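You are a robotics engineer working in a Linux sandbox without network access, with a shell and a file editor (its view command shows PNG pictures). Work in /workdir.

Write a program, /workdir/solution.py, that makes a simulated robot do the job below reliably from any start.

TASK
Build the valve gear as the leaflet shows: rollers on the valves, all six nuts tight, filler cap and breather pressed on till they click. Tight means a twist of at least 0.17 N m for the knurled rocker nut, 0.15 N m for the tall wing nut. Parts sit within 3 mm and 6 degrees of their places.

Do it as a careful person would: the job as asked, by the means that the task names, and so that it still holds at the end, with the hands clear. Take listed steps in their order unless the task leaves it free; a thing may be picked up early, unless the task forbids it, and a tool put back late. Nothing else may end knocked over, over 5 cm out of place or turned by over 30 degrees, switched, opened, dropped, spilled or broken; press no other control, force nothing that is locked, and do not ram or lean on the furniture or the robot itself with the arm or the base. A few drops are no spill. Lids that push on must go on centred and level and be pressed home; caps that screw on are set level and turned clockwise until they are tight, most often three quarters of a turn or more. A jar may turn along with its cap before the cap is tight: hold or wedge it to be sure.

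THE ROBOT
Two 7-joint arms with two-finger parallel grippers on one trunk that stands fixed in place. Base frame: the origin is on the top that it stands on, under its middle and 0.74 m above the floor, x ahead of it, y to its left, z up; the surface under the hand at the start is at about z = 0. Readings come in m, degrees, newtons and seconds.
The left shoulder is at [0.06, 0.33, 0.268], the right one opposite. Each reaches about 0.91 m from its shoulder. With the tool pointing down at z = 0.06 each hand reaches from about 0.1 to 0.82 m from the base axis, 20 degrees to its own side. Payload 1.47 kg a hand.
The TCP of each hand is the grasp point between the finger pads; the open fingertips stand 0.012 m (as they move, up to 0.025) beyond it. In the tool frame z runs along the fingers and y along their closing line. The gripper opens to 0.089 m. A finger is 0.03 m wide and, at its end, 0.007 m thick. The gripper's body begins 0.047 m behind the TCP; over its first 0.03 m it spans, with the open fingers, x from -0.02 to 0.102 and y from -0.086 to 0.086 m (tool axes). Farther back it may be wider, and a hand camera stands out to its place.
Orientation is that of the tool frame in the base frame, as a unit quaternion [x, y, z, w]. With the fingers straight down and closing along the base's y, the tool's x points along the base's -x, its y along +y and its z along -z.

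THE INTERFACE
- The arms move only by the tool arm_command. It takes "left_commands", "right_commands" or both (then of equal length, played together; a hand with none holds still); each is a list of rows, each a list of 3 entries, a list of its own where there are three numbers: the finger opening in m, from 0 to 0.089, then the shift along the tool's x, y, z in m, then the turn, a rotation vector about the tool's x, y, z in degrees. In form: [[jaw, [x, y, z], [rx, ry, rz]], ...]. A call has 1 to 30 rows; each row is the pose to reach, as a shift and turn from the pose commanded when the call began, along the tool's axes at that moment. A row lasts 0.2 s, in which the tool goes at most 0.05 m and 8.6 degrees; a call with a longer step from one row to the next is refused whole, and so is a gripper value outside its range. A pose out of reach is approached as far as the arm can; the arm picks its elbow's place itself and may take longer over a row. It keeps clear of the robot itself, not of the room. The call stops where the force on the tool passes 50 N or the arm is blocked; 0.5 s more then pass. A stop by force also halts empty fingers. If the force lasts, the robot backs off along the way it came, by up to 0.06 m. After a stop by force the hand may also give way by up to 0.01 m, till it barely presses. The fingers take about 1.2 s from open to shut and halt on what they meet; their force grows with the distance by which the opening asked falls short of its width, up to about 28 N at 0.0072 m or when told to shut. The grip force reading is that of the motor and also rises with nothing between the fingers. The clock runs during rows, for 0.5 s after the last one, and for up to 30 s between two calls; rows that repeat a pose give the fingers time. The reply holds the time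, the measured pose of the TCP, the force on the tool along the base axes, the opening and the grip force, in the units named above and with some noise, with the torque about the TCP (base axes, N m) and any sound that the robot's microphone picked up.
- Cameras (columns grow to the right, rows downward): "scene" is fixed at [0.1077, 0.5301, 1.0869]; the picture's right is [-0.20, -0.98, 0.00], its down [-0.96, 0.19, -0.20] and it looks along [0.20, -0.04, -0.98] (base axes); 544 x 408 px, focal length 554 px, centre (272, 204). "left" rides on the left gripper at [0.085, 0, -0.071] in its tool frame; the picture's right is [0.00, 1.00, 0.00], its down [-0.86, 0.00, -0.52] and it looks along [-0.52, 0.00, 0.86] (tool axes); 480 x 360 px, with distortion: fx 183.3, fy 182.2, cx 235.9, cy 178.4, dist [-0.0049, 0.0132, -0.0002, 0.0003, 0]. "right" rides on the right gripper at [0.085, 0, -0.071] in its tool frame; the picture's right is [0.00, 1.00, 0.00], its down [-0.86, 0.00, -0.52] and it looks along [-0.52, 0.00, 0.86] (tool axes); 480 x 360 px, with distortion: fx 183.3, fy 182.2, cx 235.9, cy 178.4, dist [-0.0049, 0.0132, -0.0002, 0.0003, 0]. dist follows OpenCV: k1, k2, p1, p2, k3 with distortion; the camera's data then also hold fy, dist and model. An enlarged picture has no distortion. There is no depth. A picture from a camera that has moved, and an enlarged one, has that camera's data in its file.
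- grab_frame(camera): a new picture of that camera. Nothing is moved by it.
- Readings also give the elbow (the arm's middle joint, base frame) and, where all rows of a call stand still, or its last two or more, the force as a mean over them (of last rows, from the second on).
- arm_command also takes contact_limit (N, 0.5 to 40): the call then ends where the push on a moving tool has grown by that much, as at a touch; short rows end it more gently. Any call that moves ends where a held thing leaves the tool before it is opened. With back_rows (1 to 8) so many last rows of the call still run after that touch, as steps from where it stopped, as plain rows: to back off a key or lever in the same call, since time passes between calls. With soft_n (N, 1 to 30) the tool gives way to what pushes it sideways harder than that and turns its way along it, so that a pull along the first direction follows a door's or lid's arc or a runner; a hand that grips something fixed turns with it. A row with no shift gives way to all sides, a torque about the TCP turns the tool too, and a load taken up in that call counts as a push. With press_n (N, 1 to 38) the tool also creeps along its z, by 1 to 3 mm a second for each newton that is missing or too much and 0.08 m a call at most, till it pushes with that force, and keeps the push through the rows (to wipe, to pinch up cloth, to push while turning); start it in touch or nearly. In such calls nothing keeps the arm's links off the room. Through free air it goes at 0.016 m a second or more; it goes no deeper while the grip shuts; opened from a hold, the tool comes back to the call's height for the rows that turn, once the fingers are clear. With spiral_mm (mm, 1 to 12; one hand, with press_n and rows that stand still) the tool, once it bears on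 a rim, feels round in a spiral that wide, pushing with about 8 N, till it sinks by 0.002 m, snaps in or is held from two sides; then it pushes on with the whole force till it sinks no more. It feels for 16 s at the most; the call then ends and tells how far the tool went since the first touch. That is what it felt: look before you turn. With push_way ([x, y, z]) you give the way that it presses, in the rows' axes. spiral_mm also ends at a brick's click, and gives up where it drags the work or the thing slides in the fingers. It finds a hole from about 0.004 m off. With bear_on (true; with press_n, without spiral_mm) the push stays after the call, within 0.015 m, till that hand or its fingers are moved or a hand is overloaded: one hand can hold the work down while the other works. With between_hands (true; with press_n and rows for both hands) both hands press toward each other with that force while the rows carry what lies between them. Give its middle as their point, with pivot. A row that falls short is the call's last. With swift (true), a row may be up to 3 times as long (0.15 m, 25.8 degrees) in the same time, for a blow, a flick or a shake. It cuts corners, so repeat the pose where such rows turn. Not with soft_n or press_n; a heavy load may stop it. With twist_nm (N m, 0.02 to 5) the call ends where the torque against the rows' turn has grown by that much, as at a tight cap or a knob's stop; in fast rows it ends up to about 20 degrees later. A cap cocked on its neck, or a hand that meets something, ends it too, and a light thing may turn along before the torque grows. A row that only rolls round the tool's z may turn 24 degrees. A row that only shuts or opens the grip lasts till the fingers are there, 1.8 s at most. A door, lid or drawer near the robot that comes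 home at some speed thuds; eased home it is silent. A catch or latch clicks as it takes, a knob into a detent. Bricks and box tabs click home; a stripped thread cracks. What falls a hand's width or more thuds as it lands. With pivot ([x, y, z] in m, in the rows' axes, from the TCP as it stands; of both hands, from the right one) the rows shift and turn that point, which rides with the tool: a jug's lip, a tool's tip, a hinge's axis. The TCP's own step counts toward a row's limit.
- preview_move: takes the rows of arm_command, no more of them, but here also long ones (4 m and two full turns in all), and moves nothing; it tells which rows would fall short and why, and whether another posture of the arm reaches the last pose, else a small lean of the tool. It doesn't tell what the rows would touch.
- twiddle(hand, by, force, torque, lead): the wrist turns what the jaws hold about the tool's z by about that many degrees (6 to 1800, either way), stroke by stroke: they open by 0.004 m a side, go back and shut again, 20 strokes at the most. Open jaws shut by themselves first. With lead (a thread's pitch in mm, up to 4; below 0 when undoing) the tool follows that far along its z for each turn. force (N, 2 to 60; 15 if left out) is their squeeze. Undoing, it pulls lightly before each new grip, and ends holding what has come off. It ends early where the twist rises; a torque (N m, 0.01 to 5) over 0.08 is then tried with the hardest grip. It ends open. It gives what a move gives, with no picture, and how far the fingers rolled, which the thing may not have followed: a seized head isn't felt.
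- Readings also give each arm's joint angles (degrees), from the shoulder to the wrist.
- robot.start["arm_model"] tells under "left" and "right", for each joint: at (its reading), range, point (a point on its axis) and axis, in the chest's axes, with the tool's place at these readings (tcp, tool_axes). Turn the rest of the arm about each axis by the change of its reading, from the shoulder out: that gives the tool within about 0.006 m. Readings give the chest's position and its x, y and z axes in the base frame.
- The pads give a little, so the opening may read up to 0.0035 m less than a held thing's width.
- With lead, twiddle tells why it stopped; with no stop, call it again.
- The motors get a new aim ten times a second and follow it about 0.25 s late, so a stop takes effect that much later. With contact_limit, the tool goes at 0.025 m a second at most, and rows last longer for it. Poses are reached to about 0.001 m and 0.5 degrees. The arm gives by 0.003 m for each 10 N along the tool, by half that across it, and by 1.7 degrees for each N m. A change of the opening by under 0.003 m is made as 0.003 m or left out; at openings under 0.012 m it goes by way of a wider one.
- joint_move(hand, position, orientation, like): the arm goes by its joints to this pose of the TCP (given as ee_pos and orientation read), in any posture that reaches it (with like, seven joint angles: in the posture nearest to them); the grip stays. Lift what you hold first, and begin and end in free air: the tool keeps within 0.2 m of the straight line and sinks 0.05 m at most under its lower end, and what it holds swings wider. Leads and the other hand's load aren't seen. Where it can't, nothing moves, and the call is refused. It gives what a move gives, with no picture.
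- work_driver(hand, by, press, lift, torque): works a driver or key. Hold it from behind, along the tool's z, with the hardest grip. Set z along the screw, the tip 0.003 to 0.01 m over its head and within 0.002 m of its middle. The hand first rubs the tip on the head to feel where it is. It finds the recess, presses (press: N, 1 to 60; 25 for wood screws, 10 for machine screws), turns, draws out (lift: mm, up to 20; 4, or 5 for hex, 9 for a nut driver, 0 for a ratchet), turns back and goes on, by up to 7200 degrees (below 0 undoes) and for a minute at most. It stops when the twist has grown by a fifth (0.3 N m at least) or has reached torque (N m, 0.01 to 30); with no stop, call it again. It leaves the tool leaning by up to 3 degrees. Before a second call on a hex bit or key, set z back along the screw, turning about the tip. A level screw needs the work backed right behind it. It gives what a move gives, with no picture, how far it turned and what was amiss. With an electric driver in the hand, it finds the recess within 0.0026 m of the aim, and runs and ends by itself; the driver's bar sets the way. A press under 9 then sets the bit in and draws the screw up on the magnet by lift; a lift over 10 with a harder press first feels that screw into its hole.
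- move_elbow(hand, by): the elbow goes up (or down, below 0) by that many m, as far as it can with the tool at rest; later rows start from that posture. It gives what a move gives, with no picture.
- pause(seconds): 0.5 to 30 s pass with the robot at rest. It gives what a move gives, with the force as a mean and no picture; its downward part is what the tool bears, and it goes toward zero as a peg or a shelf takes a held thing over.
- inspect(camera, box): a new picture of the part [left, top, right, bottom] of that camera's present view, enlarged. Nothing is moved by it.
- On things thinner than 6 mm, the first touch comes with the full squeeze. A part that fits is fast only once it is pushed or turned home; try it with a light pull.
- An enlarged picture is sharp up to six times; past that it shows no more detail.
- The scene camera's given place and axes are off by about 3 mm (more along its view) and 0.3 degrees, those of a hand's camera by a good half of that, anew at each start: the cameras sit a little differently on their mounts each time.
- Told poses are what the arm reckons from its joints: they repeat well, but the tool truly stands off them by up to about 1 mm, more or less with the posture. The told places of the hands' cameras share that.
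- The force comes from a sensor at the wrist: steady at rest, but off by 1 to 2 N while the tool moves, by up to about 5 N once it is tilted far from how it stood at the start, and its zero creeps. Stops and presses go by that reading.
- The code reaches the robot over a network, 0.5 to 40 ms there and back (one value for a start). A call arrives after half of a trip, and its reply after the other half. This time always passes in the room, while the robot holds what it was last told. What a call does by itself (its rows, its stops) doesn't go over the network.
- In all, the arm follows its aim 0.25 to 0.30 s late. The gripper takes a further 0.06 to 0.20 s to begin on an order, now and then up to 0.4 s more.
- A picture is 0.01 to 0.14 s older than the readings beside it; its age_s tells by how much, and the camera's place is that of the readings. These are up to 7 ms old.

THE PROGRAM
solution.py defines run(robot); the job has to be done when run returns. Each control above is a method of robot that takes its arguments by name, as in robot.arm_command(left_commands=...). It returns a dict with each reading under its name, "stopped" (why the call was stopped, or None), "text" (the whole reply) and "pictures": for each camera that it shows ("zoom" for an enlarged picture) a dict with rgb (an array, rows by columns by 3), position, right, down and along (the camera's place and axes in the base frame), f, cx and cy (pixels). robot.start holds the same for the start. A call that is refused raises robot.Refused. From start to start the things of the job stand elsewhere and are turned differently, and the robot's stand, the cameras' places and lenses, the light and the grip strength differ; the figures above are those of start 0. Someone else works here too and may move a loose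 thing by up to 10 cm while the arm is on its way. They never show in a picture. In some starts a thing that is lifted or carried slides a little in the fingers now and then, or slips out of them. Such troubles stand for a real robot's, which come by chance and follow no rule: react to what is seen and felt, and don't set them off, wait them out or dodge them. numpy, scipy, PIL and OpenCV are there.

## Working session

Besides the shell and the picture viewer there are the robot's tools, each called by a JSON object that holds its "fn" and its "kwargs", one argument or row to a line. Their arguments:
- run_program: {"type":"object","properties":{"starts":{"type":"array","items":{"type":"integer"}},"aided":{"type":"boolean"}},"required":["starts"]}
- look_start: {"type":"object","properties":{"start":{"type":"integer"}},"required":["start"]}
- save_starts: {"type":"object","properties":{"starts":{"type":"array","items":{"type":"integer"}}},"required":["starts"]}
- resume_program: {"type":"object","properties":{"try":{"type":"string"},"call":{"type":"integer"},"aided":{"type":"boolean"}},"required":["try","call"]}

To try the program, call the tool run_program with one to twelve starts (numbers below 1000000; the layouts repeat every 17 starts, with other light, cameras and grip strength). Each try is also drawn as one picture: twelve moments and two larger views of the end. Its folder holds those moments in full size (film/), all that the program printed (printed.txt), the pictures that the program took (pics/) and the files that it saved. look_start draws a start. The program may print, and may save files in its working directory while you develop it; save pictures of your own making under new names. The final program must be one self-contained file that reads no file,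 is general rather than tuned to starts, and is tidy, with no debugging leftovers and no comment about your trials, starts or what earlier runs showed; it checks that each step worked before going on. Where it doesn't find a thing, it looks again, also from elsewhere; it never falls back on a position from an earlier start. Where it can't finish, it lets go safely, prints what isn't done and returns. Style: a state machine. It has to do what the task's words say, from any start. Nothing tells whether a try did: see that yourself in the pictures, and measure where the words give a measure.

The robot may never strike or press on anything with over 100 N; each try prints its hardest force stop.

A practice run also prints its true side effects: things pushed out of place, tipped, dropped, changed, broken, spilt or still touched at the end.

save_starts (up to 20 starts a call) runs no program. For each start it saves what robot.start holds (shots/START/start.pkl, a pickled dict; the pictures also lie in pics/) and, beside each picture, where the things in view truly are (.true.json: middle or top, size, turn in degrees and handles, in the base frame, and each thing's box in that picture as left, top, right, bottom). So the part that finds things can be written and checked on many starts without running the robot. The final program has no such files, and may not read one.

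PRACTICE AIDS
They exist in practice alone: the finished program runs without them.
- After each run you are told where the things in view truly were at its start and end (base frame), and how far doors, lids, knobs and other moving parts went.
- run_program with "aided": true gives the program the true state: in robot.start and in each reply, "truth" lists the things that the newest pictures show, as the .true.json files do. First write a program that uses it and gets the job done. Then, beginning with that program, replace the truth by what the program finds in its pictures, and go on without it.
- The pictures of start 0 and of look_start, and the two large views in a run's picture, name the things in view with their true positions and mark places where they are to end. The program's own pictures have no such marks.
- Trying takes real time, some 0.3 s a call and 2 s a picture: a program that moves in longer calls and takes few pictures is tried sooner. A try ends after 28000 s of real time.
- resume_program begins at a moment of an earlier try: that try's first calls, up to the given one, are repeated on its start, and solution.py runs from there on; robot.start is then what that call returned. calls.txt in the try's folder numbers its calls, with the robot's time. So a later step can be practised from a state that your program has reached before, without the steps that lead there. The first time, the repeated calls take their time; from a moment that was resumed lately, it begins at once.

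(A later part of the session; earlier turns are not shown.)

```bash
cd /workdir; cat dev/src/47_search.py dev/src/50_arm.py
```

```text
# ---------------------------------------------------------------- finding things in pictures

def sweep(picture, patches, places):
    """The likeliest poses, over some places and all headings, of patches: points that should be bright in an image."""
    guesses = []
    for yaw in range(-180, 180, 10):
        scores = 0
        for points, image in patches:
            pixels = picture.project(places[:, None] + carry(turn(Z, yaw), points))
            scores = scores + (sample(image, pixels) * picture.inside(pixels)).mean(1) / len(patches)
        guesses.append((scores.max(), pose(places[scores.argmax()]) @ turn(Z, yaw)))
    return sorted(guesses, key=lambda guess: -guess[0])


def find_station(picture):
    """The station's pose in a wide picture, or None: first by its light and dark plates, then by their edges."""
    pattern = np.array([(x, y, 1) for x in (-0.8, 0, 0.8) for y in (-0.8, -0.3, 0.3, 0.8)])
    patches = [(carry(plate.T, pattern * plate.half), picture.tints[plate.colour])
               for plate in (HEAD.list[2], HOLDER.list[0], TRAY.list[0])]
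    beside = [(x, y, 0) for x in (-0.09, 0.09) for y in np.arange(-0.3, 0.31, 0.1)]
    guesses = sweep(picture, patches + [(beside, picture.tints["green"])], box_of_shifts((240, 560, 0), 10) + (0.36, 0.2, 0))
    shifts, found = box_of_shifts((24, 24, 0), 3), []
    for _, guess in guesses[:3]:
        for T in (guess @ turn(Z, d) for d in (-4, -2, 0, 2, 4)):
            scores = merits([picture], STATION, T, shifts, 3, None)
            found.append((scores.max(), pose(shifts[scores.argmax()]) @ T))
    fit = Fit.of([picture], STATION, max(found, key=lambda f: f[0])[1], stiffness((5, 5, 1, 0.2, 0.2, 2)), None,
                 tolerances=(3, 2, 1.5, 1.5))
    say('station', fit)  #DBG
    return fit.T if fit.edges > 0.3 and fit.tint > 0.6 else None


def find_leaflet(picture, station):
    """The pose, in the station's frame, of the middle of the leaflet's foot: where the bench's green ends."""
    def greens(T, x, ys):
        points = carry(station @ T, np.outer(ys, Y) + x * X)
        pixels = picture.project(points)
        is_seen = picture.inside(pixels) & ~picture.hand.hide(points, picture.eye)
        return (sample(picture.tints["green"], pixels[None])[0] - 0.5) * is_seen

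    ys = np.arange(-0.17, 0.17, 0.005)
    T = max((shift(x * MM) @ turn(Z, yaw) for x in range(224, 260) for yaw in np.arange(-5, 5, 0.5)),
            key=lambda T: (greens(T, -0.004, ys) - greens(T, 0.004, ys)).sum())
    ys = np.arange(-0.28, 0.28, 0.002)
    green = greens(T, 0.012, ys)
    return T @ shift(y=max(ys[110:171], key=lambda y: green @ np.sign(np.abs(ys - y) - 0.218) - abs(y)))


def centred(shape, turned, centre):
    return pose(centre - turned[:3, :3] @ shape.centre, turned[:3, :3])


def headings(kind, rest):
    """A way of lying, in steps round the vertical."""
    if kind.is_round and abs(rest[2, 2]) > 0.5:
        return [rest]
    step = min(15.0, np.degrees(5 * MM / kind.shape.reach))
    return [turn(Z, yaw) @ rest for yaw in np.arange(0, 180 if len(kind.twins) > 1 else 360, step)]


def about_centre(shape, T, vector):
    return nudge(T, np.append(np.zeros(3), np.radians(vector)), carry(T, shape.centre))


def best_shifts(pictures, shape, poses, shifts, blur, others, count):
    """The best few of the poses, each moved by the shift that suits it."""
    found = []
    for T in poses:
        scores = merits(pictures, shape, T, shifts, blur, others)
        found.append((scores.max(), pose(shifts[scores.argmax()]) @ T))
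    return [T for _, T in sorted(found, key=lambda f: -f[0])[:count]]


@dataclass
class Fit:
    """A pose of a shape, with how much it explains and the shares of its edges and colour that are there."""
    T: np.ndarray
    merit: float
    edges: float
    tint: float

    @staticmethod
    def at(pictures, shape, T, others):
        edges, length, tint, area = np.sum([(*edges_found(p, shape, T, others), scores[0], area) for p in pictures
                                            for scores, area in [tint_scores(p, shape, T, STAY, others)]], 0)
        return Fit(T, merit(edges, length, tint, area), edges / max(length, 0.04), tint / max(area, 5e-5))

    @staticmethod
    def of(pictures, shape, T, belief, others, **options):
        return Fit.at(pictures, shape, refine(pictures, shape, T, belief, others, **options), others)

    def clarity(self, kind):
        """How plainly a part of this kind shows: above 1 it is there."""
        has_fallen = kind.homes and 45 < tilt_of(self.T) < 135
        return min(self.edges / (0.6 if has_fallen else kind.plain), self.tint / 0.45)

    def __repr__(self): return f'<{show(self.T)} m{self.merit:.0f} e{self.edges:.2f} t{self.tint:.2f}>'  #DBG


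def best_of(fits):
    return max(fits, key=lambda fit: fit.merit)


def rough_fit(picture, kind, pixel, reach, bench, others):
    """The best pose of a part that lies flat about where a pixel of one picture points."""
    step, shape, poses = max(2.0, reach / 7), kind.shape, []
    for rest in kind.rests:
        lying = [bench.resting(shape, turned, picture, pixel) for turned in headings(kind, rest)]
        poses += best_shifts([picture], shape, lying, box_of_shifts((reach, reach, 0), step), 0.7 * step, others, 2)
    belief = stiffness((4, 4, 1 + 0.05 * shape.reach / MM, 3, 3, 8))
    return best_of(Fit.of([picture], shape, T, belief, others, tolerances=(2, 1.5, 1, 0.8)) for T in poses)


def full_fit(pictures, kind, centre, bench, others):
    """The best pose of a part near a point, whichever way it lies or leans, from pictures of several sides."""
    shape, fits = kind.shape, []
    for rest in kind.rests:
        poses = [centred(shape, turned, centre) for turned in headings(kind, rest)]
        poses = best_shifts(pictures, shape, poses, box_of_shifts((7.5, 7.5, 7.5), 2.5), 1.7, others, 3)
        if kind is ROCKERS:
            poses = [poses[0], about_centre(shape, poses[0], 180 * Z)]
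        for T in poses:
            leaning = [about_centre(shape, T, spin(Z * way) @ X * lean) for lean in kind.leans for way in range(0, 360, 45)]
            fits += [Fit.of(pictures, shape, start, stiffness((5, 5, 5, 12, 12, 12)), others, tolerances=(2, 1.4, 1, 0.7))
                     for start in [T] + best_shifts(pictures, shape, leaning, box_of_shifts((3, 3, 3), 1.5), 1, others, 2)]
    return polished(pictures, shape, [fit.T for fit in sorted(fits, key=lambda fit: -fit.merit)[:3]], bench, others)


def standing_fit(pictures, part, others):
    """The best pose of a part that stands on end; where it does not show plainly, it may be turned or higher."""
    kind, belief = part.kind, stiffness((1, 1, 0.7, 0.2, 0.2, 10))
    T = pose(part.T[:3, 3]) @ turn(Z, yaw_of(part.T))
    fits = [Fit.of(pictures, kind.shape, T, belief, others)]
    if fits[0].clarity(kind) < 1.4:
        poses = [T @ turned for turned in ALL_ROUND[:1 if kind.is_round else 12]]
        poses = best_shifts(pictures, kind.shape, poses, box_of_shifts((4.5, 4.5, 12), 1.5), 1.2, others, 2)
        fits += [Fit.of(pictures, kind.shape, T, belief, others) for T in poses]
    return best_of(fits)


def polished(pictures, shape, poses, bench, others):
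    """The best close fit from some poses; lying squarely on the floor is preferred where it explains as much."""
    free = best_of(Fit.of(pictures, shape, T, stiffness((5, 5, 5, 12, 12, 12)), others,
                          tolerances=(1, 0.7, 0.5, 0.5, 0.4)) for T in poses)
    flat = Fit.of(pictures, shape, bench.levelled(shape, free.T), stiffness((2, 2, 0.5, 0.3, 0.3, 3)), others,
                  tolerances=(1, 0.6, 0.4, 0.4))
    return flat if flat.merit > 0.94 * free.merit else free


def silhouette(picture, solids, grown=0.0):
    """The polygons that some solids cover in a picture."""
    for points in solids.hulls(grown):
        points = points[(points - picture.eye) @ picture.T[:3, 2] > 0.01]
        yield cv2.convexHull(np.clip(picture.project(points), -9000, 9000).astype(np.int32)) if len(points) else None


def unexplained(picture, bench):
    """The pixels that show neither the bench top nor anything known on it."""
    odd = 1 - picture.tints["green"]
    for shape in (RACK, TRAY, HOLDER):
        for solid, polygon in zip(shape.list, silhouette(picture, shape.solids.at(bench.station))):
            if polygon is not None:
                inside = cv2.fillConvexPoly(np.zeros(odd.shape, np.uint8), polygon, 1) > 0
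                own = picture.tints["steel" if solid.colour == "cream" else solid.colour]
                odd[inside] = np.minimum(1 - picture.tints["green"], 1 - own)[inside]
    known = sum((part.shape.solids.at(part.T) for part in bench.parts if part.is_sure),
                bench.robot.solids + (LEAFLET.solids.at(bench.leaflet) + HEAD.solids).at(bench.station) + picture.hand)
    odd = (odd > 0.5).astype(np.uint8)
    for polygon in silhouette(picture, known, 2.5 * MM):
        if polygon is not None:
            cv2.fillConvexPoly(odd, polygon, 0)
    return odd


def blobs(picture, mask, thinnest):
    """The middle pixel and the diagonal (mm) of each blob in a mask that is no thinner than so many millimetres."""
    size = 2 * int(thinnest * MM * picture.f[0] / picture.eye[2] / 2) + 1
    mask = cv2.morphologyEx(mask, cv2.MORPH_OPEN, cv2.getStructuringElement(cv2.MORPH_ELLIPSE, (size, size)))
    for contour in cv2.findContours(mask, cv2.RETR_EXTERNAL, cv2.CHAIN_APPROX_SIMPLE)[0]:
        middle, sides, _ = cv2.minAreaRect(contour)
        if picture.inside(contour[:, 0], 1).all():
            yield np.array(middle), span(sides) / picture.scale(picture.on_level(middle, 0.01)) / MM


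def rings_on_plates(picture, bench):
    """Pixels at which a nut's outline shows on or beside the dark plates, where its colour does not stand out."""
    shifts, others = box_of_shifts((24, 24, 0), 1.5), bench.solids(*bench.unsure())
    for x, y in itertools.product(np.arange(-0.06, 0.22, 0.045), np.arange(-0.3, 0.32, 0.045)):
        centre = carry(bench.station, (x, y, 0))
        T = pose(centre + min(bench.floor(centre), 0.022) * Z)
        if picture.inside(picture.project(T[:3, 3]), -20):
            scores, length = edge_scores(picture, NUT, T, shifts, 1.0 * MM, None)
            top = carry(T, (0, 0, 0.015)) + shifts[scores.argmax()]
            if length > 0.04 and scores.max() > 0.4 * length and not others.hide(top[None], picture.eye)[0]:
                yield picture.project(top - 0.0075 * Z)


def sightings(picture, bench, kinds):
    """Yields what a picture shows besides known things: a pixel, a length (mm) and the kinds that it may be."""
    odd, small = unexplained(picture, bench), [kind for kind in kinds if kind.is_small]
    places = carry(bench.station, box_of_shifts((330, 400, 0), 10))
    places = places[bench.covers(places) & picture.inside(picture.project(places))]
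    for kind in (kind for kind in kinds if not kind.is_small):
        points, normals, colours, _ = kind.shape.skin
        points = points[(normals[:, 2] > 0.9) & (colours == kind.tint)]
        image = cv2.blur(odd * picture.tints[kind.tint], (5, 5))
        if len(places) and image.sum() > 100:
            score, T = sweep(picture, [(points[::len(points) // 50] + 0.005 * Z, image)], places)[0]
            if score > 0.4:
                yield picture.project(carry(T, kind.shape.centre)), 2 * kind.shape.reach / MM + 16, [kind]
    for pixel, length in blobs(picture, odd, 5):
        if 16 < length < 140:
            yield pixel, length, [kind for kind in small if length > kind.shape.reach / MM]
    if NUTS in kinds:
        for pixel in rings_on_plates(picture, bench):
            yield pixel, 2 * NUT.reach / MM, [NUTS]


def grounded(picture, shape, fit, bench, others):
    """The fit moved along the line of sight till the shape rests on the floor: one picture tells little of distance."""
    T = bench.resting(shape, fit.T, picture, picture.project(carry(fit.T, shape.centre)))
    if -2 * MM < fit.T[2, 3] - T[2, 3] < 6 * MM:
        return fit
    return Fit.of([picture], shape, T, stiffness((4, 4, 1.5, 5, 5, 8)), others, tolerances=(1.2, 0.8, 0.6))


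def recognised(pictures, kinds, point, length, bench, others):
    """The part, of one of these kinds, that explains best a thing of some length (mm) at a point."""
    pixel, fits = pictures[0].project(point), {}
    for kind in kinds:
        reach = 6 + min(20.0, abs(length / 2 - kind.shape.reach / MM))
        fits[kind] = rough_fit(pictures[0], kind, pixel, reach, bench, others)
    ranked = sorted(kinds, key=lambda kind: -fits[kind].merit)
    if len(pictures) > 1 or ranked[0].is_small and fits[ranked[0]].clarity(ranked[0]) < 1.3:
        fits = {kind: full_fit(pictures, kind, carry(fits[kind].T, kind.shape.centre), bench, others)
                for kind in ranked[:1 + 2 * len(pictures)] if fits[kind].tint > 0.25 or kind is ranked[0]}
    if len(pictures) == 1:
        fits = {kind: grounded(pictures[0], kind.shape, fit, bench, others) for kind, fit in fits.items()}
    kind = max(fits, key=lambda kind: fits[kind].merit)
    say('   recognised', [p.name for p in pictures], round(length), kind.name, fits[kind], *(f'{k.name[-5:]}:{f.merit:.0f}' for k, f in fits.items()))  #DBG
    return Part(kind, tidied(kind, fits[kind].T), fits[kind].clarity(kind))


# ---------------------------------------------------------------- the arm's postures

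class Trouble(Exception):
    """A step did not work; the state machine decides what to do about it."""


TOOL_SPHERES = np.array([(0, 0, 5, 25), (0, 30, -25, 25), (0, -30, -25, 25), (5, 30, -70, 35), (5, -30, -70, 35),
                         (-35, 0, -105, 30), (85, 0, -75, 25), (0, 0, -130, 45), (0, 0, -190, 42),
                         (0, 0, -250, 45)]) * MM
FOOT_GUARD = np.array([(x, side * y, z, distance) for side in (-1, 1) for x, y, z, distance in (
    (0, 30, -40, 101), (0, 60, -80, 90), (85, 0, -80, 86), (-40, 0, -80, 85), (0, 60, 0, 69), (40, 60, 0, 51),
    (-40, 60, 0, 48))]) * MM  # points of the tool frame, and how far the arm keeps them from its own foot's axis
DETOURS = np.vstack([[(0, shoulder, 0, elbow, 0, 0, 0) for shoulder, elbow in ((0, 0), (-15, -20), (10, -25), (-25, -45))],
                     np.random.default_rng(0).normal(0, (20, 20, 30, 25, 20, 20, 0), (60, 7))])  # joint angles added midway


def effort(posture, others):
    """What it takes to go from a posture to each of the others; flipping the wrist over takes more."""
    is_flip = others[:, 5] * posture[5] < 0
    return np.linalg.norm(others - posture, axis=1) / 500 + is_flip * (1.0 if posture[5] > 0 else 0.2)


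class Chain:
    """One arm's joints. Postures are rows of seven angles."""

    def __init__(self, start, side):
        model = start["arm_model"][side]
        chest = pose(start["chest position"], np.array(start["chest axes"]).T)
        self.at, (self.low, self.high) = np.array(model["at"]), np.array(model["range"]).T
        self.points, self.axes = carry(chest, model["point"]), unit(np.array(model["axis"]) @ chest[:3, :3].T)
        self.tool = chest @ pose(model["tcp"], Rotation.from_matrix(np.array(model["tool_axes"]).T).as_matrix())
        self.foot = self.points[0] * (1, 1, 0)

    def frames(self, q):
        """The tool's poses, and a point on each joint's axis and that axis."""
        T, points, axes = np.tile(np.eye(4), (len(q), 1, 1)), [], []
        for point, axis, turned in zip(self.points, self.axes, np.radians(q - self.at).T):
            points.append(T[:, :3, :3] @ point + T[:, :3, 3])
            axes.append(T[:, :3, :3] @ axis)
            K = np.cross(np.eye(3), axis)
            step = np.tile(np.eye(4), (len(q), 1, 1))
            step[:, :3, :3] += np.multiply.outer(np.sin(turned), K) + np.multiply.outer(1 - np.cos(turned), K @ K)
            step[:, :3, 3] = point - step[:, :3, :3] @ point
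            T = T @ step
        return T @ self.tool, np.stack(points, 1), np.stack(axes, 1)

    def solve(self, targets, seeds, rounds=30):
        """Postures that reach the targets, found from the seeds by least steps, and which of them do."""
        q = np.clip(seeds, self.low + 1, self.high - 1)
        targets, error = np.broadcast_to(targets, (len(q), 4, 4)), np.ones((len(q), 6))
        for _ in range(rounds):
            i = np.nonzero(np.abs(error).max(1) > 1e-4)[0]
            if not len(i):
                break
            T, points, axes = self.frames(q[i])
            turned = Rotation.from_matrix(targets[i, :3, :3] @ T[:, :3, :3].transpose(0, 2, 1)).as_rotvec()
            error[i] = np.hstack([targets[i, :3, 3] - T[:, :3, 3], 0.25 * turned])
            J = np.concatenate([np.cross(axes, T[:, None, :3, 3] - points), 0.25 * axes], 2)
            for _ in range(2):
                square = J.transpose(0, 2, 1) @ J + 2e-5 * np.eye(6)
                step = np.degrees(J @ np.linalg.solve(square, error[i, :, None]))[..., 0]
                at_end = ((q[i] >= self.high - 1) & (step > 0)) | ((q[i] <= self.low + 1) & (step < 0))
                J = J * ~at_end[..., None]
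            step *= np.minimum(1, 25 / (np.abs(step).max(1, keepdims=True) + 1e-9))
            q[i] = np.clip(q[i] + step, self.low + 1, self.high - 1)
        return q, np.abs(error).max(1) < 5e-4

    def seeds(self, target):
        """Postures to start from: the elbow swung to either side, the wrist plain or flipped."""
        dx, dy, _ = carry(target, (0, 0, -0.25)) - self.foot
        way, heading = self.axes[0, 2], np.degrees(np.arctan2(dy, dx))
        q = np.array([(way * heading + swing, -25, -swing, 130, roll, bend, 0) for swing in (0, -35, 35, -70, 70)
                      for roll, bend in ((0, 70), (-160, -65), (160, -65))], float)
        T, _, axes = self.frames(q)
        own_x, own_z = T[:, :3, 0], axes[:, 6]
        q[:, 6] = np.degrees(np.arctan2(np.cross(own_x, target[:3, 0])[:, None] @ own_z[..., None],
                                        (own_x @ target[:3, 0])[:, None, None]))[:, 0, 0]
        return q

    def off_foot(self, tools):
        """For each tool pose, how much farther the hand is from the arm's own foot than it has to be."""
        points = carry_all(tools, FOOT_GUARD[:, :3]) - self.foot
        points[..., 2] = np.maximum(0, points[..., 2] - 0.25)
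        return (np.linalg.norm(points, axis=2) - FOOT_GUARD[:, 3]).min(1)

    def room(self, q):
        """The least gap between the hand or forearm and the arm's own foot and upper arm, the mast, the other
        arm's foot and the bench."""
        T, points, _ = self.frames(q)
        shoulder, elbow, wrist = points[:, 1], points[:, 3], points[:, 5]
        forearm = np.stack([wrist + share * (elbow - wrist) for share in (0, 0.3, 0.65)], 1)
        balls = np.concatenate([carry_all(T, TOOL_SPHERES[:, :3]), forearm], 1)
        radii = np.append(TOOL_SPHERES[:, 3], (0.055, 0.05, 0.05))
        gaps = [(balls[..., 2] - radii)[:, -5:].min(1), self.off_foot(T)]
        foot, mast, mirror = np.tile(self.foot, (len(q), 1)), np.zeros((len(q), 3)), (1, -1, 1)
        for a, b, radius, upto in ((foot, shoulder, 0.052, -1), (shoulder, shoulder, 0.08, -1), (shoulder, elbow, 0.06, -2),
                                   (mast, mast + Z, 0.06, None), (foot * mirror, shoulder * mirror, 0.11, None)):
            line, v = (b - a)[:, None], balls - a[:, None]
            t = np.clip((v * line).sum(2) / ((line ** 2).sum(2) + 1e-9), 0, 1)
            gaps.append((np.linalg.norm(v - t[..., None] * line, axis=2) - radii - radius)[:, :upto].min(1))
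        return np.min(gaps, 0)

    def strain(self, q):
        """How awkward each posture is: 0 is easy, above 3 is barely usable."""
        slack = np.minimum(q - self.low, self.high - q)
        return (np.maximum(0, 1 - slack / 18) ** 2 @ (3, 1.5, 1.5, 1.5, 1.5, 1.5, 4.5)
                + np.maximum(0, 1 - self.room(q) / 0.035) ** 2 * 2
                + np.maximum(0, 1 - np.abs(q[:, 5]) / 20) + np.maximum(0, 1 - q[:, 3] / 45) ** 2 * 3
                + (q[:, 2] / 120) ** 2 + 0.5 * (q[:, 5] < 0))

    def postures(self, paths, near):
        """For each path (a few tool poses), the posture at its first pose from which all are easiest, and its strain."""
        paths = np.array(paths)
        seeds = np.array([np.vstack([self.seeds(path[0]), near]) for path in paths])
        count, q, first, strain = seeds.shape[1], seeds.reshape(-1, 7), None, 0
        for targets in paths.transpose(1, 0, 2, 3):
            q, reached = self.solve(np.repeat(targets, count, 0), q)
            first = q if first is None else first
            strain = np.maximum(strain, np.where(reached, self.strain(q), np.inf))
        best = (strain + effort(near, first)).reshape(-1, count).argmin(1) + count * np.arange(len(paths))
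        return first[best], strain[best]

    def ways(self, first, last):
        """Yields ways from posture to posture that keep off the robot: straight, or by a detour that stays high.
        A way is a list of legs; to flip over, the wrist first rolls and then bends."""
        least = min(0.01, *self.room(np.array([first, last]))) - 0.005
        wave, ends = np.sin(np.linspace(0, np.pi, 25))[:, None], [first, last]
        if first[5] * last[5] < 0:
            ends.insert(1, np.where(np.arange(7) == 5, 30, min(ends, key=lambda q: q[5])))
        for detour in DETOURS:
            legs = [np.linspace(a, b, 25) + wave * detour * (a[5] * b[5] > 0) for a, b in zip(ends, ends[1:])]
            way = np.vstack(legs)
            is_high = self.frames(way)[0][:, 2, 3].min() > 0.15
            if is_high and ((way > self.low) & (way < self.high)).all() and self.room(way).min() > least:
                yield legs
```

```bash
cd /workdir; cat dev/src/55_moves.py
```

```text
# ---------------------------------------------------------------- moving and looking

def between(start, end, fraction):
    turned = spin(fraction * spin_of(end @ inverse(start)))
    return pose(start[:3, 3] + fraction * (end[:3, 3] - start[:3, 3]), turned @ start[:3, :3])


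def line(start, end, step=0.04, degrees=7.5):
    """Tool poses from start to end, a row apart, with a gentle start and stop."""
    count = int(np.ceil(max(span(end[:3, 3], start[:3, 3]) / step, span(spin_of(end @ inverse(start))) / degrees, 1)))
    return [between(start, end, f) for f in (np.append(np.arange(count) + 0.5, count) / count if count > 1 else [1.0])]


def raised(T, height):
    return shift(z=max(0.0, height - T[2, 3])) @ T


def swung(a, b):
    """The least rotation that takes direction a to direction b."""
    axis = np.cross(a, b)
    return pose(axes=spin(unit(axis if span(axis) > 1e-9 else np.cross(a, (0.3, 0.5, 0.8))) * angle(a, b)))


def stops_on(poses, at):
    """Where to stop next on a way through poses, the best first: as far on as the way is fairly straight."""
    gone = np.cumsum([0] + [span(a[:3, 3], b[:3, 3]) for a, b in zip(poses, poses[1:])])
    return sorted(range(len(poses) - 1, at, -2), key=lambda i: abs(gone[i] - gone[at] - 0.3))


class Arm:
    """One arm with its gripper and camera."""

    def __init__(self, robot, side, bench):
        self.robot, self.side, self.bench = robot, side, bench
        self.chain, self.mount = Chain(robot.start, side), pose()
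        self.lens = robot.start["pictures"][side]
        self.load = self.hold = self.held_width = None  # the part in the fingers, its pose in the tool frame, its width
        self.sounds = ""
        self.read(robot.start)
        self.aim, self.opening = self.T, min(self.width, WIDEST)  # what was last commanded

    def read(self, reply):
        side = self.side
        self.T = pose(reply[side + "_ee_pos"], Rotation.from_quat(reply[side + "_orientation"]).as_matrix())
        self.q = np.array(reply[side + "_joint angles"])
        self.width, self.force = reply[side + "_width"], np.array(reply[side + "_wrist_force"])
        self.reply, self.torque = reply, np.array(reply[side + "_torque"])
        self.sounds += str(reply.get("heard") or "")
        if self.load:
            self.load.T = self.T @ self.hold

    def call(self, control, aim=None, **arguments):
        """Calls a control that moves the arm, and keeps track of the commanded pose, which rows start from."""
        try:
            self.read(getattr(self.robot, control)(**arguments))
        except self.robot.Refused as refusal:
            raise Trouble(f"{control} was refused: {refusal}") from refusal
        followed = aim is not None and not self.reply["stopped"] and self.off(aim) < 0.003
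        self.aim = between(aim, self.T, 0.25) if followed else self.T
        return self.reply

    def rows(self, rows, **options):
        """Plays rows of (opening, shift, turn) given in the tool's present axes."""
        opening, step, turned = rows[-1]
        commands = [[float(jaw), [float(v) for v in a], [float(v) for v in b]] for jaw, a, b in rows]
        self.call("arm_command", self.aim @ pose(step, spin(turned)), **{self.side + "_commands": commands}, **options)
        self.opening = opening
        trace(self, rows, options)  #DBG
        return self.reply

    def follow(self, poses, opening=None, **options):
        opening = self.opening if opening is None else opening
        while True:
            count = 1
            while count < min(30, len(poses)) and span(spin_of(inverse(self.aim) @ poses[count])) < 165:
                count += 1
            steps, poses = [inverse(self.aim) @ T for T in poses[:count]], poses[count:]
            reply = self.rows([(opening, step[:3, 3], spin_of(step)) for step in steps], **options)
            if reply["stopped"] or not poses or self.off(poses[0]) > 0.06:
                return reply
            poses = line(self.aim, poses[0]) + poses[1:]

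    def off(self, T):
        """How far the tool is from T, a degree counting as 2 mm."""
        return max(span(self.T[:3, 3], T[:3, 3]), 2 * MM * span(spin_of(inverse(self.T) @ T)))

    def arrive(self, T):
        if self.reply["stopped"] or self.off(T) > 0.02:
            raise Trouble(f"the arm fell short by {self.off(T):.3f} m: {self.reply['stopped']}")

    def go(self, T, opening=None, step=0.04):
        self.follow(line(self.aim, T, step) + [T], opening)
        self.arrive(T)

    def feel(self, T, limit, step=0.002):
        """Goes slowly towards T and tells whether a touch stopped it."""
        return bool(self.follow(line(self.aim, T, step, 2) + [T], contact_limit=limit)["stopped"])

    def reaches(self, T, opening):
        """Whether the robot itself finds a posture for T that keeps clear of its own body."""
        step = inverse(self.aim) @ T
        row = [opening, step[:3, 3].tolist(), spin_of(step).tolist()]
        text = self.robot.preview_move(**{self.side + "_commands": [row]})["text"]
        if "short by" in text: say('  preview', show(T), text[:400].replace('\n', ' | '))  #DBG
        return "short by" not in text or ("another posture" in text and "no clear" not in text)

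    def jaw(self, opening):
        return self.rows([(opening, (0, 0, 0), (0, 0, 0))] * 2)

    def push(self, force, turns=(0,) * 5, **options):
        """Presses straight down, standing still or turning about the vertical."""
        down = -self.T[2, :3]
        return self.rows([(self.opening, (0, 0, 0), a * down) for a in turns], press_n=force, push_way=down.tolist(),
                         **options)

    def body(self, opening=None):
        """The gripper and its load in the tool frame."""
        solids = gripper(round(max(self.width, opening or 0) / MM))
        return solids + self.load.shape.solids.at(self.hold) if self.load else solids

    def is_clear(self, poses, body, obstacles):
        """Whether the hand keeps off all things on this way; over its two ends it may pass closer."""
        ends = [(T[:2, 3], min(obstacles.gap(body.at(T)) - MM, 0.005)) for T in (poses[0], poses[-1])]
        return all(obstacles.gap(body.at(T)) >= min([0.015] + [gap + 0.15 * span(T[:2, 3], at) for at, gap in ends])
                   for T in poses[1:-1])

    def strain_along(self, poses):
        """The worst strain on the way if the joints follow these poses by least steps, and the last posture."""
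        way = [self.q]
        for T in poses:
            q, reached = self.chain.solve(T, way[-1][None], 6)
            if not reached[0]:
                return np.inf, self.q
            way.append(q[0])
        return self.chain.strain(np.array(way[1:])).max(), way[-1]

    def travel(self, T, then=(), opening=None):
        """Goes through free air to T, in a posture from which the poses in then can be reached as well."""
        body, obstacles = self.body(opening), self.bench.obstacles(self.load)
        strain = self.chain.postures([[T, *then]], self.q)[1][0]
        if strain > HARD:
            raise Trouble("no posture reaches there")
        allowed, start = max(strain, self.chain.strain(self.q[None])[0]) + 0.5, self.aim
        for height in (0, 0.1, 0.16, 0.22):
            corners = [start, raised(start, height), raised(T, height), T]
            legs = [(a, b) for a, b in zip(corners, corners[1:]) if not np.allclose(a, b)]
            way = [start] + [step for a, b in legs for step in line(a, b)]
            if len(way) < 26 and self.is_clear([start] + [s for a, b in legs for s in line(a, b, 0.015)], body, obstacles):
                worst, q = self.strain_along(way + [s for a, b in zip((T, *then), then) for s in line(a, b)])
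                if worst <= allowed and self.chain.strain(q[None])[0] <= strain + 0.5:
                    if self.follow(way[1:] + [T], opening)["stopped"] or self.off(T) < 0.02:
                        return self.arrive(T)
                    break
        self.swing(T, then, opening, body, obstacles)

    def swing(self, T, then, opening, body, obstacles):
        """Travels by the joints, well above the work, where straight moves would wind the arm up."""
        ways = []
        for height, back in itertools.product((0.2, 0.27, 0.36), (0.0, 0.06)):
            begin, end = (raised(P @ shift(z=-back * (P[2, 3] < height)), height) for P in (self.aim, T))
            rise, first = self.strain_along(line(self.aim, begin))
            (last,), (strain,) = self.chain.postures([[end, T, *then]], first)
            if max(rise, strain) == np.inf:
                continue
            for legs in itertools.islice(self.chain.ways(first, last), 8):
                poses = list(self.chain.frames(np.vstack(legs))[0])
                if self.is_clear(line(self.aim, begin) + poses + line(end, T), body, obstacles):
                    ways.append((max(rise, strain) + 0.2 * len(ways), begin, legs))
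                    break
            if ways and ways[-1][0] < 1.5:
                break
        if not ways:
            raise Trouble("no clear way leads there")
        _, begin, legs = min(ways, key=lambda way: way[0])
        say('  swing', show(self.T), np.round(self.q), '->', show(T), np.round(legs[-1][-1]), len(legs))  #DBG
        if self.off(begin) > 0.01:
            self.follow(line(self.aim, begin))
        for joints in legs:
            self.follow_joints(joints)
        self.go(T, opening)

    def follow_joints(self, joints):
        """Goes through a row of postures, with stops that keep the tool to their way; by rows where that is refused."""
        poses, at = self.chain.frames(joints)[0], 0
        while at < len(joints) - 1:
            stop = next((i for i in stops_on(poses, at)[:5] if self.joint_move(poses[i], joints[i])), None)
            if stop is None:
                stop = min(at + 3, len(joints) - 1)
                self.go(poses[stop])
            at = stop

    def joint_move(self, T, posture):
        """Goes by the joints to T; false if the robot refuses."""
        try:
            self.call("joint_move", hand=self.side, position=T[:3, 3].tolist(), like=posture.tolist(),
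                      orientation=Rotation.from_matrix(T[:3, :3]).as_quat().tolist())
        except Trouble as trouble:
            open('trace.txt', 'a').write(f'refused {np.round(posture)} {show(T)} {trouble}\n')  #DBG
            return False
        trace(self, [], f'joint_move {np.round(posture)}')  #DBG
        self.arrive(T)
        return True

    def picture(self, points=None, margin=0.0):
        """A picture from where the camera is, enlarged to hold the points with a margin round them."""
        if points is None:
            reply = self.robot.grab_frame(camera=self.side)
        else:
            whole = Picture(self.lens, self.T, self.width, self.mount)
            whole.T = self.T @ CAMERA
            pixels = np.clip(whole.project(points), 0, whole.size)
            half = (pixels.max(0) - pixels.min(0)) / 2 + margin * whole.scale(np.mean(points, 0))
            half = np.array([4, 3]) * int(np.clip(np.ceil(max(half / (4, 3))), 10, whole.size[1] // 6))
            middle = np.clip(np.round((pixels.max(0) + pixels.min(0)) / 2), half, whole.size - half)
            box = [int(v) for v in (*(middle - half), *(middle + half))]
            reply = self.robot.inspect(camera=self.side, box=box)
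        data = reply["pictures"][self.side if points is None else "zoom"]
        picture = Picture(data, self.T, self.width, self.mount)
        note_picture(self, picture, reply)  #DBG
        return picture

    def look(self, points, distance, margin, unlike=(), yaw=None, opening=None, at=None):
        """Takes the camera to where it sees the points from above, but unlike earlier pictures, and takes one."""
        middle, solids = points.mean(0), self.bench.solids(at)
        sights = [-Z] + [spin(Z * a) @ spin(Y * lean) @ -Z for lean in (18, 36) for a in range(0, 360, 45)]
        views = []
        for sight in sights:
            eye = middle - distance * sight
            cost = abs(angle(sight, -Z) - 18 * isinstance(at, Part)) / 50 + 4 * solids.hide(points, eye).mean() + sum(
                2.5 * max(0.0, 1 - angle(sight, middle - p.eye) / 33) for p in unlike)
            for heading in (yaw_of(self.T) if yaw is None else yaw) + np.arange(0, 360, 45):
                R = swung(-Z, sight) @ tool_down(heading, 12)
                T = pose(eye - carry(R, CAMERA[:3, 3])) @ R
                turned = span(spin_of(T @ inverse(self.T))) if yaw is None else 2 * abs(wrap(heading - yaw))
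                views.append((cost + turned / 200 + angle(T[:3, 2], -Z) / 100, T))
        views = sorted(views, key=lambda view: view[0])[:70]
        postures, strains = self.chain.postures([[T] for _, T in views], self.q)
        body, obstacles, tries = self.body(opening), self.bench.obstacles(self.load), 0
        for i in np.argsort([cost for cost, _ in views] + 0.7 * strains + effort(self.q, postures)):
            if strains[i] < 2.5 and tries < 4 and obstacles.gap(body.at(views[i][1])) > 0.018:
                try:
                    self.travel(views[i][1], opening=opening)
                    return self.picture(points, margin)
                except Trouble as trouble:
                    say('view failed', trouble)  #DBG
                    tries += 1
        raise Trouble("the camera cannot be brought there")


HARD = 4.0
```

```bash
cd /workdir; cat dev/src/60_plan.py
```

```text
# ---------------------------------------------------------------- choosing how to take a part and put it down

STEEPEST = 58  # how far the tool may lean
MARGINS = ((6, 3, 0.0), (4, 1, 0.4), (2, 0, 1.0))  # the gaps (mm) inside and outside the open fingers, and their cost
OFFSETS = np.array([0, -4, 4, -8, 8, -12, 12, -18, 18, -27, 27, -34, 34]) * MM  # along a grip, from its middle
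PITCHES = np.array([tool_down(0, pitch) for pitch in np.arange(0, 360, 11.25)])


@dataclass
class Stance:
    """A pose of the tool at a part, the opening with which the fingers come or go, and how awkward it all is.
    For taking a part: also the tool's pose in the part's frame, the width there, and whether it suits the seat."""
    T: np.ndarray
    opening: float
    cost: float
    G: np.ndarray = None
    width: float = 0.0
    to_seat: bool = False


def lean_of(tools):
    return np.degrees(np.arccos(np.clip(-tools[..., 2, 2], -1, 1)))


def lifted(tools, heights):
    """Tool poses raised at right angles to their closing lines, so that what is between the pads stays there."""
    up = unit(Z - tools[..., 2:3, 1] * tools[..., :3, 1])
    tools = tools.copy()
    tools[..., :3, 3] += up * np.expand_dims(heights / up[..., 2], -1)
    return tools


def corners(shape, T):
    low, high = shape.cloud.min(0), shape.cloud.max(0)
    return carry(T, list(itertools.product(*zip(low, high))))


def likenesses(kind, T):
    """All poses in which a part stands as it does at T."""
    return [centred(kind.shape, T @ twin @ turned, carry(T, kind.shape.centre))
            for twin in (UPRIGHT, *kind.twins) for turned in (ALL_ROUND if kind.is_round else [UPRIGHT])]


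def tidied(kind, T):
    """The same pose with the part's z as high as its twins allow and, if it is round, its y level."""
    T = max((centred(kind.shape, T @ twin, carry(T, kind.shape.centre)) for twin in (UPRIGHT, *kind.twins)),
            key=lambda twin: round(twin[2, 2], 3))
    return T @ turn(Z, np.degrees(np.arctan2(-T[2, 1], -T[2, 0]))) if kind.is_round and abs(T[2, 2]) < 0.999 else T


def nearest_likeness(kind, target, T):
    """The pose, of those in which a part stands as at target, to which it turns least from T."""
    twins = [centred(kind.shape, target @ twin, carry(target, kind.shape.centre)) for twin in (UPRIGHT, *kind.twins)]
    if kind.is_round:
        twins = [pose(twin[:3, 3], swung(T[:3, 2], twin[:3, 2])[:3, :3] @ T[:3, :3]) for twin in twins]
    return min(twins, key=lambda twin: span(spin_of(twin @ inverse(T))))


def sits(kind, T, seat):
    """Whether a part at T is in its place; what is screwed on may end turned any way."""
    seat = nearest_likeness(kind, seat, T)
    askew = angle(T[:3, 2], seat[:3, 2]) if kind.torque else span(spin_of(T @ inverse(seat)))
    return span(carry(T, kind.shape.centre), carry(seat, kind.shape.centre)) < 0.003 and askew < 6


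def lies_on(upper, lower):
    """Whether lifting the lower part would lift the upper one."""
    cloud = carry(upper.T, upper.shape.cloud)
    return any(lower.shape.solids.at(shift(z=z) @ lower.T).distance(cloud).min() < -2 * MM for z in (0.006, 0.014, 0.03))


@lru_cache(maxsize=None)
def faces(shape, grip, way):
    """Points between the two faces that a grip pinches, and points at which the part is wider than that."""
    frame = pose(np.array(grip.middle) * MM) @ grip.ways[way]
    grid, across = carry(frame, box_of_shifts((50, 0, 50), 1)), frame[:3, 1] * MM
    within, beyond = ([shape.solids.distance(grid + side * (grip.width / 2 + more) * across) < 0 for side in (-1, 1)]
                      for more in (-0.15, 1.3))
    return grid[within[0] & within[1]], np.vstack([grid[beyond[0] | beyond[1]][::3], 10 * Z + 10])


def bite(tools, points, width):
    """For each tool pose, how far inside the pads' outline the innermost of the points lies."""
    x, z = (tools[:, :3, k] @ points.T - (tools[:, :3, k] * tools[:, :3, 3]).sum(1)[:, None] for k in (0, 2))
    return np.minimum(0.015 - np.abs(x), fingertip(width) - z).max(1)


def grasps(part, grip, way, skew, relief):
    """Yields, for each margin, the tool poses at which the pads pinch a part one way, as deep as the things round it
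    allow; the same in the frame of the part, which shutting turns by skew; their costs; and the opening."""
    frame, width = part.T @ pose(np.array(grip.middle) * MM) @ grip.ways[way], grip.width * MM
    tools = frame @ PITCHES @ shift(z=grip.depth * MM - fingertip(width))
    tools = tools[lean_of(tools) < STEEPEST]
    along = min(frame[:3, 0], frame[:3, 2], key=lambda axis: abs(axis[2]))
    pitch = np.degrees(np.arccos(np.minimum(1, np.abs(tools[:, :3, 2] @ frame[:3, :3]).max(1))))
    prior = (grip.cost + np.abs(OFFSETS)[:, None] / 0.015 + lean_of(tools) / 50 + pitch / 80 + abs(skew) / 12).ravel()
    pivots = frame[:3, 3] + np.outer(OFFSETS, along)
    turns = np.repeat([pose(pivot) @ turn(Z, skew) @ pose(-pivot) for pivot in pivots], len(tools), 0)
    nominal = np.concatenate([pose(offset * along) @ tools for offset in OFFSETS])
    pinched, wider = (carry(part.T, points) for points in faces(part.shape, grip, way))
    i = np.nonzero(bite(nominal, pinched, width) > 2 * MM)[0]
    for clearance, leeway, cost in MARGINS:
        opening = min(round(grip.width + 2 * clearance + 0.6 * abs(skew)), 88)
        points = gripper_points(opening, round(grip.width))
        rise = np.maximum(0, relief.rise(turns[i] @ nominal[i], points, leeway) + 0.8 * MM)
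        tools = lifted(nominal[i], rise)
        depth, turned = bite(tools, pinched, width), turns[i] @ tools
        inmost = ((corners(part.shape, part.T) - tools[:, None, :3, 3]) @ tools[:, :3, 2:3]).min((1, 2))
        fine = (depth > 2 * MM) & (bite(tools, wider, width) < -MM) & (inmost > -0.04)
        for height in (0.0, 0.006, 0.015):
            fine[fine] = relief.rise(lifted(turned[fine], height), points, leeway) < 0
        costs = prior[i] + cost + rise / 0.02 + 6 * np.maximum(0, 1 - depth / 0.007) ** 2
        if fine.any():
            yield turned[fine], inverse(part.T) @ tools[fine], costs[fine], opening * MM


def settlings(part, G, width):
    """The ways to let a part go over the bench, squarely or askew, for each tool pose G in the part's frame:
    their costs, the directions in the part's frame that then point up, and the heights of its centre."""
    shape, back, angles = part.shape, -G[:, :3, 2], np.radians(np.arange(0, 85, 12))[:, None]
    own = shape.solids.hulls().reshape(-1, 3) - shape.centre
    hand = carry_all(G, gripper(round(width / MM) + 12, round(width / MM)).hulls().reshape(-1, 3)) - shape.centre
    found, urge = [], 5 * (1 + part.moves)
    for rest, twin in itertools.product(part.kind.rests, (UPRIGHT, *part.kind.twins)):
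        up = np.tile((rest @ twin)[2, :3], (len(G), 1))
        up = unit(back * (1, 1, 0) + 1e-6 * X) if part.kind.is_round and abs(rest[2, 2]) < 0.5 else up
        aside = unit(back - (back * up).sum(1)[:, None] * up + 1e-6 * np.roll(up, 1, 1))
        ups = np.cos(angles) * up[:, None] + np.sin(angles) * aside[:, None]
        height, lean = -(ups @ own.T).min(2), np.degrees(np.arccos(np.clip((ups * back[:, None]).sum(2), -1, 1)))
        drop = np.maximum(0, 1.5 * MM - (ups @ hand.transpose(0, 2, 1)).min(2) - height)
        weight = height + 0.25 * height[:, :1] * np.cos(angles.T)  # how high its weight is, to be on the safe side
        may_topple = np.cumsum(np.diff(weight, append=0) < 0, 1) * angles.T > 0
        cost = (urge * (tilt_of(rest) / 90 + 3 * may_topple) + (np.degrees(angles.T) / 24) ** 2 + drop / 0.003
                + np.abs(height - height[:, :1]) / 0.008 + lean / 100 + 100 * (lean > STEEPEST + 8))
        found.append((cost, ups, height + drop))
    return [np.concatenate(arrays, 1) for arrays in zip(*found)]


def suits_seat(kind, grip, G):
    """Which tool poses in a part's frame leave the tool upright enough to fit the part; a fastener needs it square."""
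    lean = np.min([lean_of(twin @ G) for twin in (UPRIGHT, *kind.twins)], 0)
    is_square = (lean < 1) & (np.linalg.norm(G[:, :2, 3], axis=1) < MM)
    return (grip.cost < 1) & (lean < kind.slant if kind.slant else is_square)


def easiest(arm, stances, path_of):
    """Yields the stances that the arm can take along a path of poses, the least awkward first."""
    waiting, ready = sorted(stances, key=lambda s: s.cost), []
    while waiting or ready:
        if ready and (not waiting or ready[0].cost < waiting[0].cost + 0.7):
            yield ready.pop(0)
            continue
        batch, waiting = waiting[:32], waiting[32:]
        postures, strains = arm.chain.postures([path_of(s.T) for s in batch], arm.q)
        for s, cost in zip(batch, 0.7 * strains + effort(arm.q, postures)):
            s.cost += cost
        ready = sorted(ready + [s for s, strain in zip(batch, strains) if strain < HARD], key=lambda s: s.cost)


def first_reached(arm, stances):
    return next((s for s in itertools.islice(stances, 40) if arm.reaches(s.T, s.opening)), None)


def like_failed(bench, tools):
    """The cost of tool poses for being like those that have not worked."""
    return sum(2 * np.maximum(0, 1 - np.linalg.norm((tools - failed) * (1, 1, 1, 10), axis=(1, 2)) / 0.6)
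               for failed in bench.failed_tools)


def options(arm, part, relief, to_seat):
    """For each way that the tool can point, the best stances for taking a part to its seat and to a free spot."""
    kind, best = part.kind, {}
    ways = [(grip, k) for grip in kind.grips for k, way in enumerate(grip.ways) if abs(part.T[2] @ way[:, 1]) < 0.5]
    skews = [0] if kind.is_round and abs(part.T[2, 2]) > 0.7 else [0, -15, 15, -30, 30]
    for (grip, way), skew in itertools.product(ways, skews):
        for tools, G, costs, opening in grasps(part, grip, way, skew, relief):
            costs += 2 * np.maximum(0, 1 - arm.chain.off_foot(tools) / 0.02) ** 2
            costs += like_failed(arm.bench, tools)
            routes = {True: costs + 100 * ~(suits_seat(kind, grip, G) & (to_seat and not skew)),
                      False: costs + 3 + settlings(part, G, grip.width * MM)[0].min(1)}
            for (direct, costs), i in itertools.product(routes.items(), range(len(tools))):
                key = (grip, direct, *np.round(tools[i, :3, :3], 2).ravel())
                if costs[i] < (best[key].cost if key in best else 100):
                    best[key] = Stance(tools[i], opening, costs[i], G[i], grip.width * MM, direct)
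    return best.values()


def at_part(arm, part, seat):
    """The best stance for taking a part: straight to its seat, if one is given, or else to a free spot; or None."""
    relief = Relief(arm.bench.solids(part))
    stances = easiest(arm, options(arm, part, relief, seat is not None), lambda T: [lifted(T, 0.045), T])
    return first_reached(arm, (s for s in stances if not s.to_seat or at_seat(arm, part.kind, seat, s.G, s.width, relief)))


def seat_path(kind, tool):
    """The poses that fitting takes the tool through: over the work, down, and round if it has to screw."""
    return [shift(z=0.07) @ tool, tool] + [tool @ turn(Z, a) for a in (60, 120, 180) if kind.torque]


def at_seat(arm, kind, seat, G, width, relief, slack=MM):
    """The best stance for fitting a part that is held at G (the tool's pose in the part's frame), or None."""
    tools, stances = shift(z=kind.fall) @ np.array(likenesses(kind, seat)) @ G, {}
    for clearance, leeway, cost in ((2, 0, 0.9), (4, 0, 0.5), (2, 2, 0.4), (4, 2, 0.0)):
        opening = round(width / MM) + 2 * clearance
        rise = relief.rise(tools, gripper_points(opening, round(width / MM)), kind.leeway + leeway)
        costs = cost + np.maximum(0, rise) / MM
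        for i in np.nonzero((rise < slack) & (lean_of(tools) < kind.slant + 4))[0]:
            if i not in stances or costs[i] < stances[i].cost:
                stances[i] = Stance(tools[i], opening * MM, costs[i])
    return next(easiest(arm, stances.values(), lambda T: seat_path(kind, T)), None)


def free_spots(bench, part):
    """Places on the bare bench and their costs: best near the part, with room round them and clear of the robot."""
    spots = carry(bench.station, box_of_shifts((200, 280, 0), 10)) * (1, 1, 0)
    solids = bench.solids(part)
    room = np.min([solids.distance(spots + height * Z) for height in (0.003, 0.06)], 0) - min(part.shape.reach, 0.05)
    to_part, to_foot, to_mast = (np.linalg.norm(spots - place, axis=1) for place in (part.centre, bench.feet[0], 0))
    costs = (to_part / 0.4 + (np.maximum(0, 0.05 - room) / 0.04) ** 2 + np.maximum(0, 0.23 - to_foot) / 0.05
             + np.maximum(0, 0.22 - to_mast) / 0.05 + np.maximum(0, -spots[:, 1]) / 0.1)
    chosen, is_open = [], room > -0.01
    while len(chosen) < 24 and is_open.any():
        chosen.append(np.argmin(costs + 100 * ~is_open))
        is_open &= np.linalg.norm(spots - spots[chosen[-1]], axis=1) > 0.025
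    return spots[chosen], costs[chosen]


def at_rest(arm):
    """The best stance for letting the part in the fingers go over a free spot, as near to upright as may be; or None."""
    part, G, width = arm.load, inverse(arm.hold), round(arm.held_width / MM)
    relief, (spots, spot_costs) = Relief(arm.bench.solids(part)), free_spots(arm.bench, part)
    (costs,), (ups,), (heights,) = settlings(part, G[None], arm.held_width)
    points, stances = np.hstack([gripper_points(width + 12, width), columns(carry(arm.hold, part.shape.cloud[::3]))]), []
    for k in np.argsort(costs)[:12]:
        turns = [centred(part.shape, turned @ swung(ups[k], Z), (heights[k] + MM) * Z) @ G for turned in ALL_ROUND[::2]]
        tools = np.concatenate([pose(spot) @ turns for spot in spots])
        total = costs[k] + np.repeat(spot_costs, len(turns)) + like_failed(arm.bench, tools)
        stances += [Stance(tools[i], (width + 12) * MM, total[i]) for i in np.nonzero(relief.rise(tools, points, 8) < 0)[0]]
    return first_reached(arm, easiest(arm, stances, lambda T: [shift(z=0.06) @ T, T]))
```

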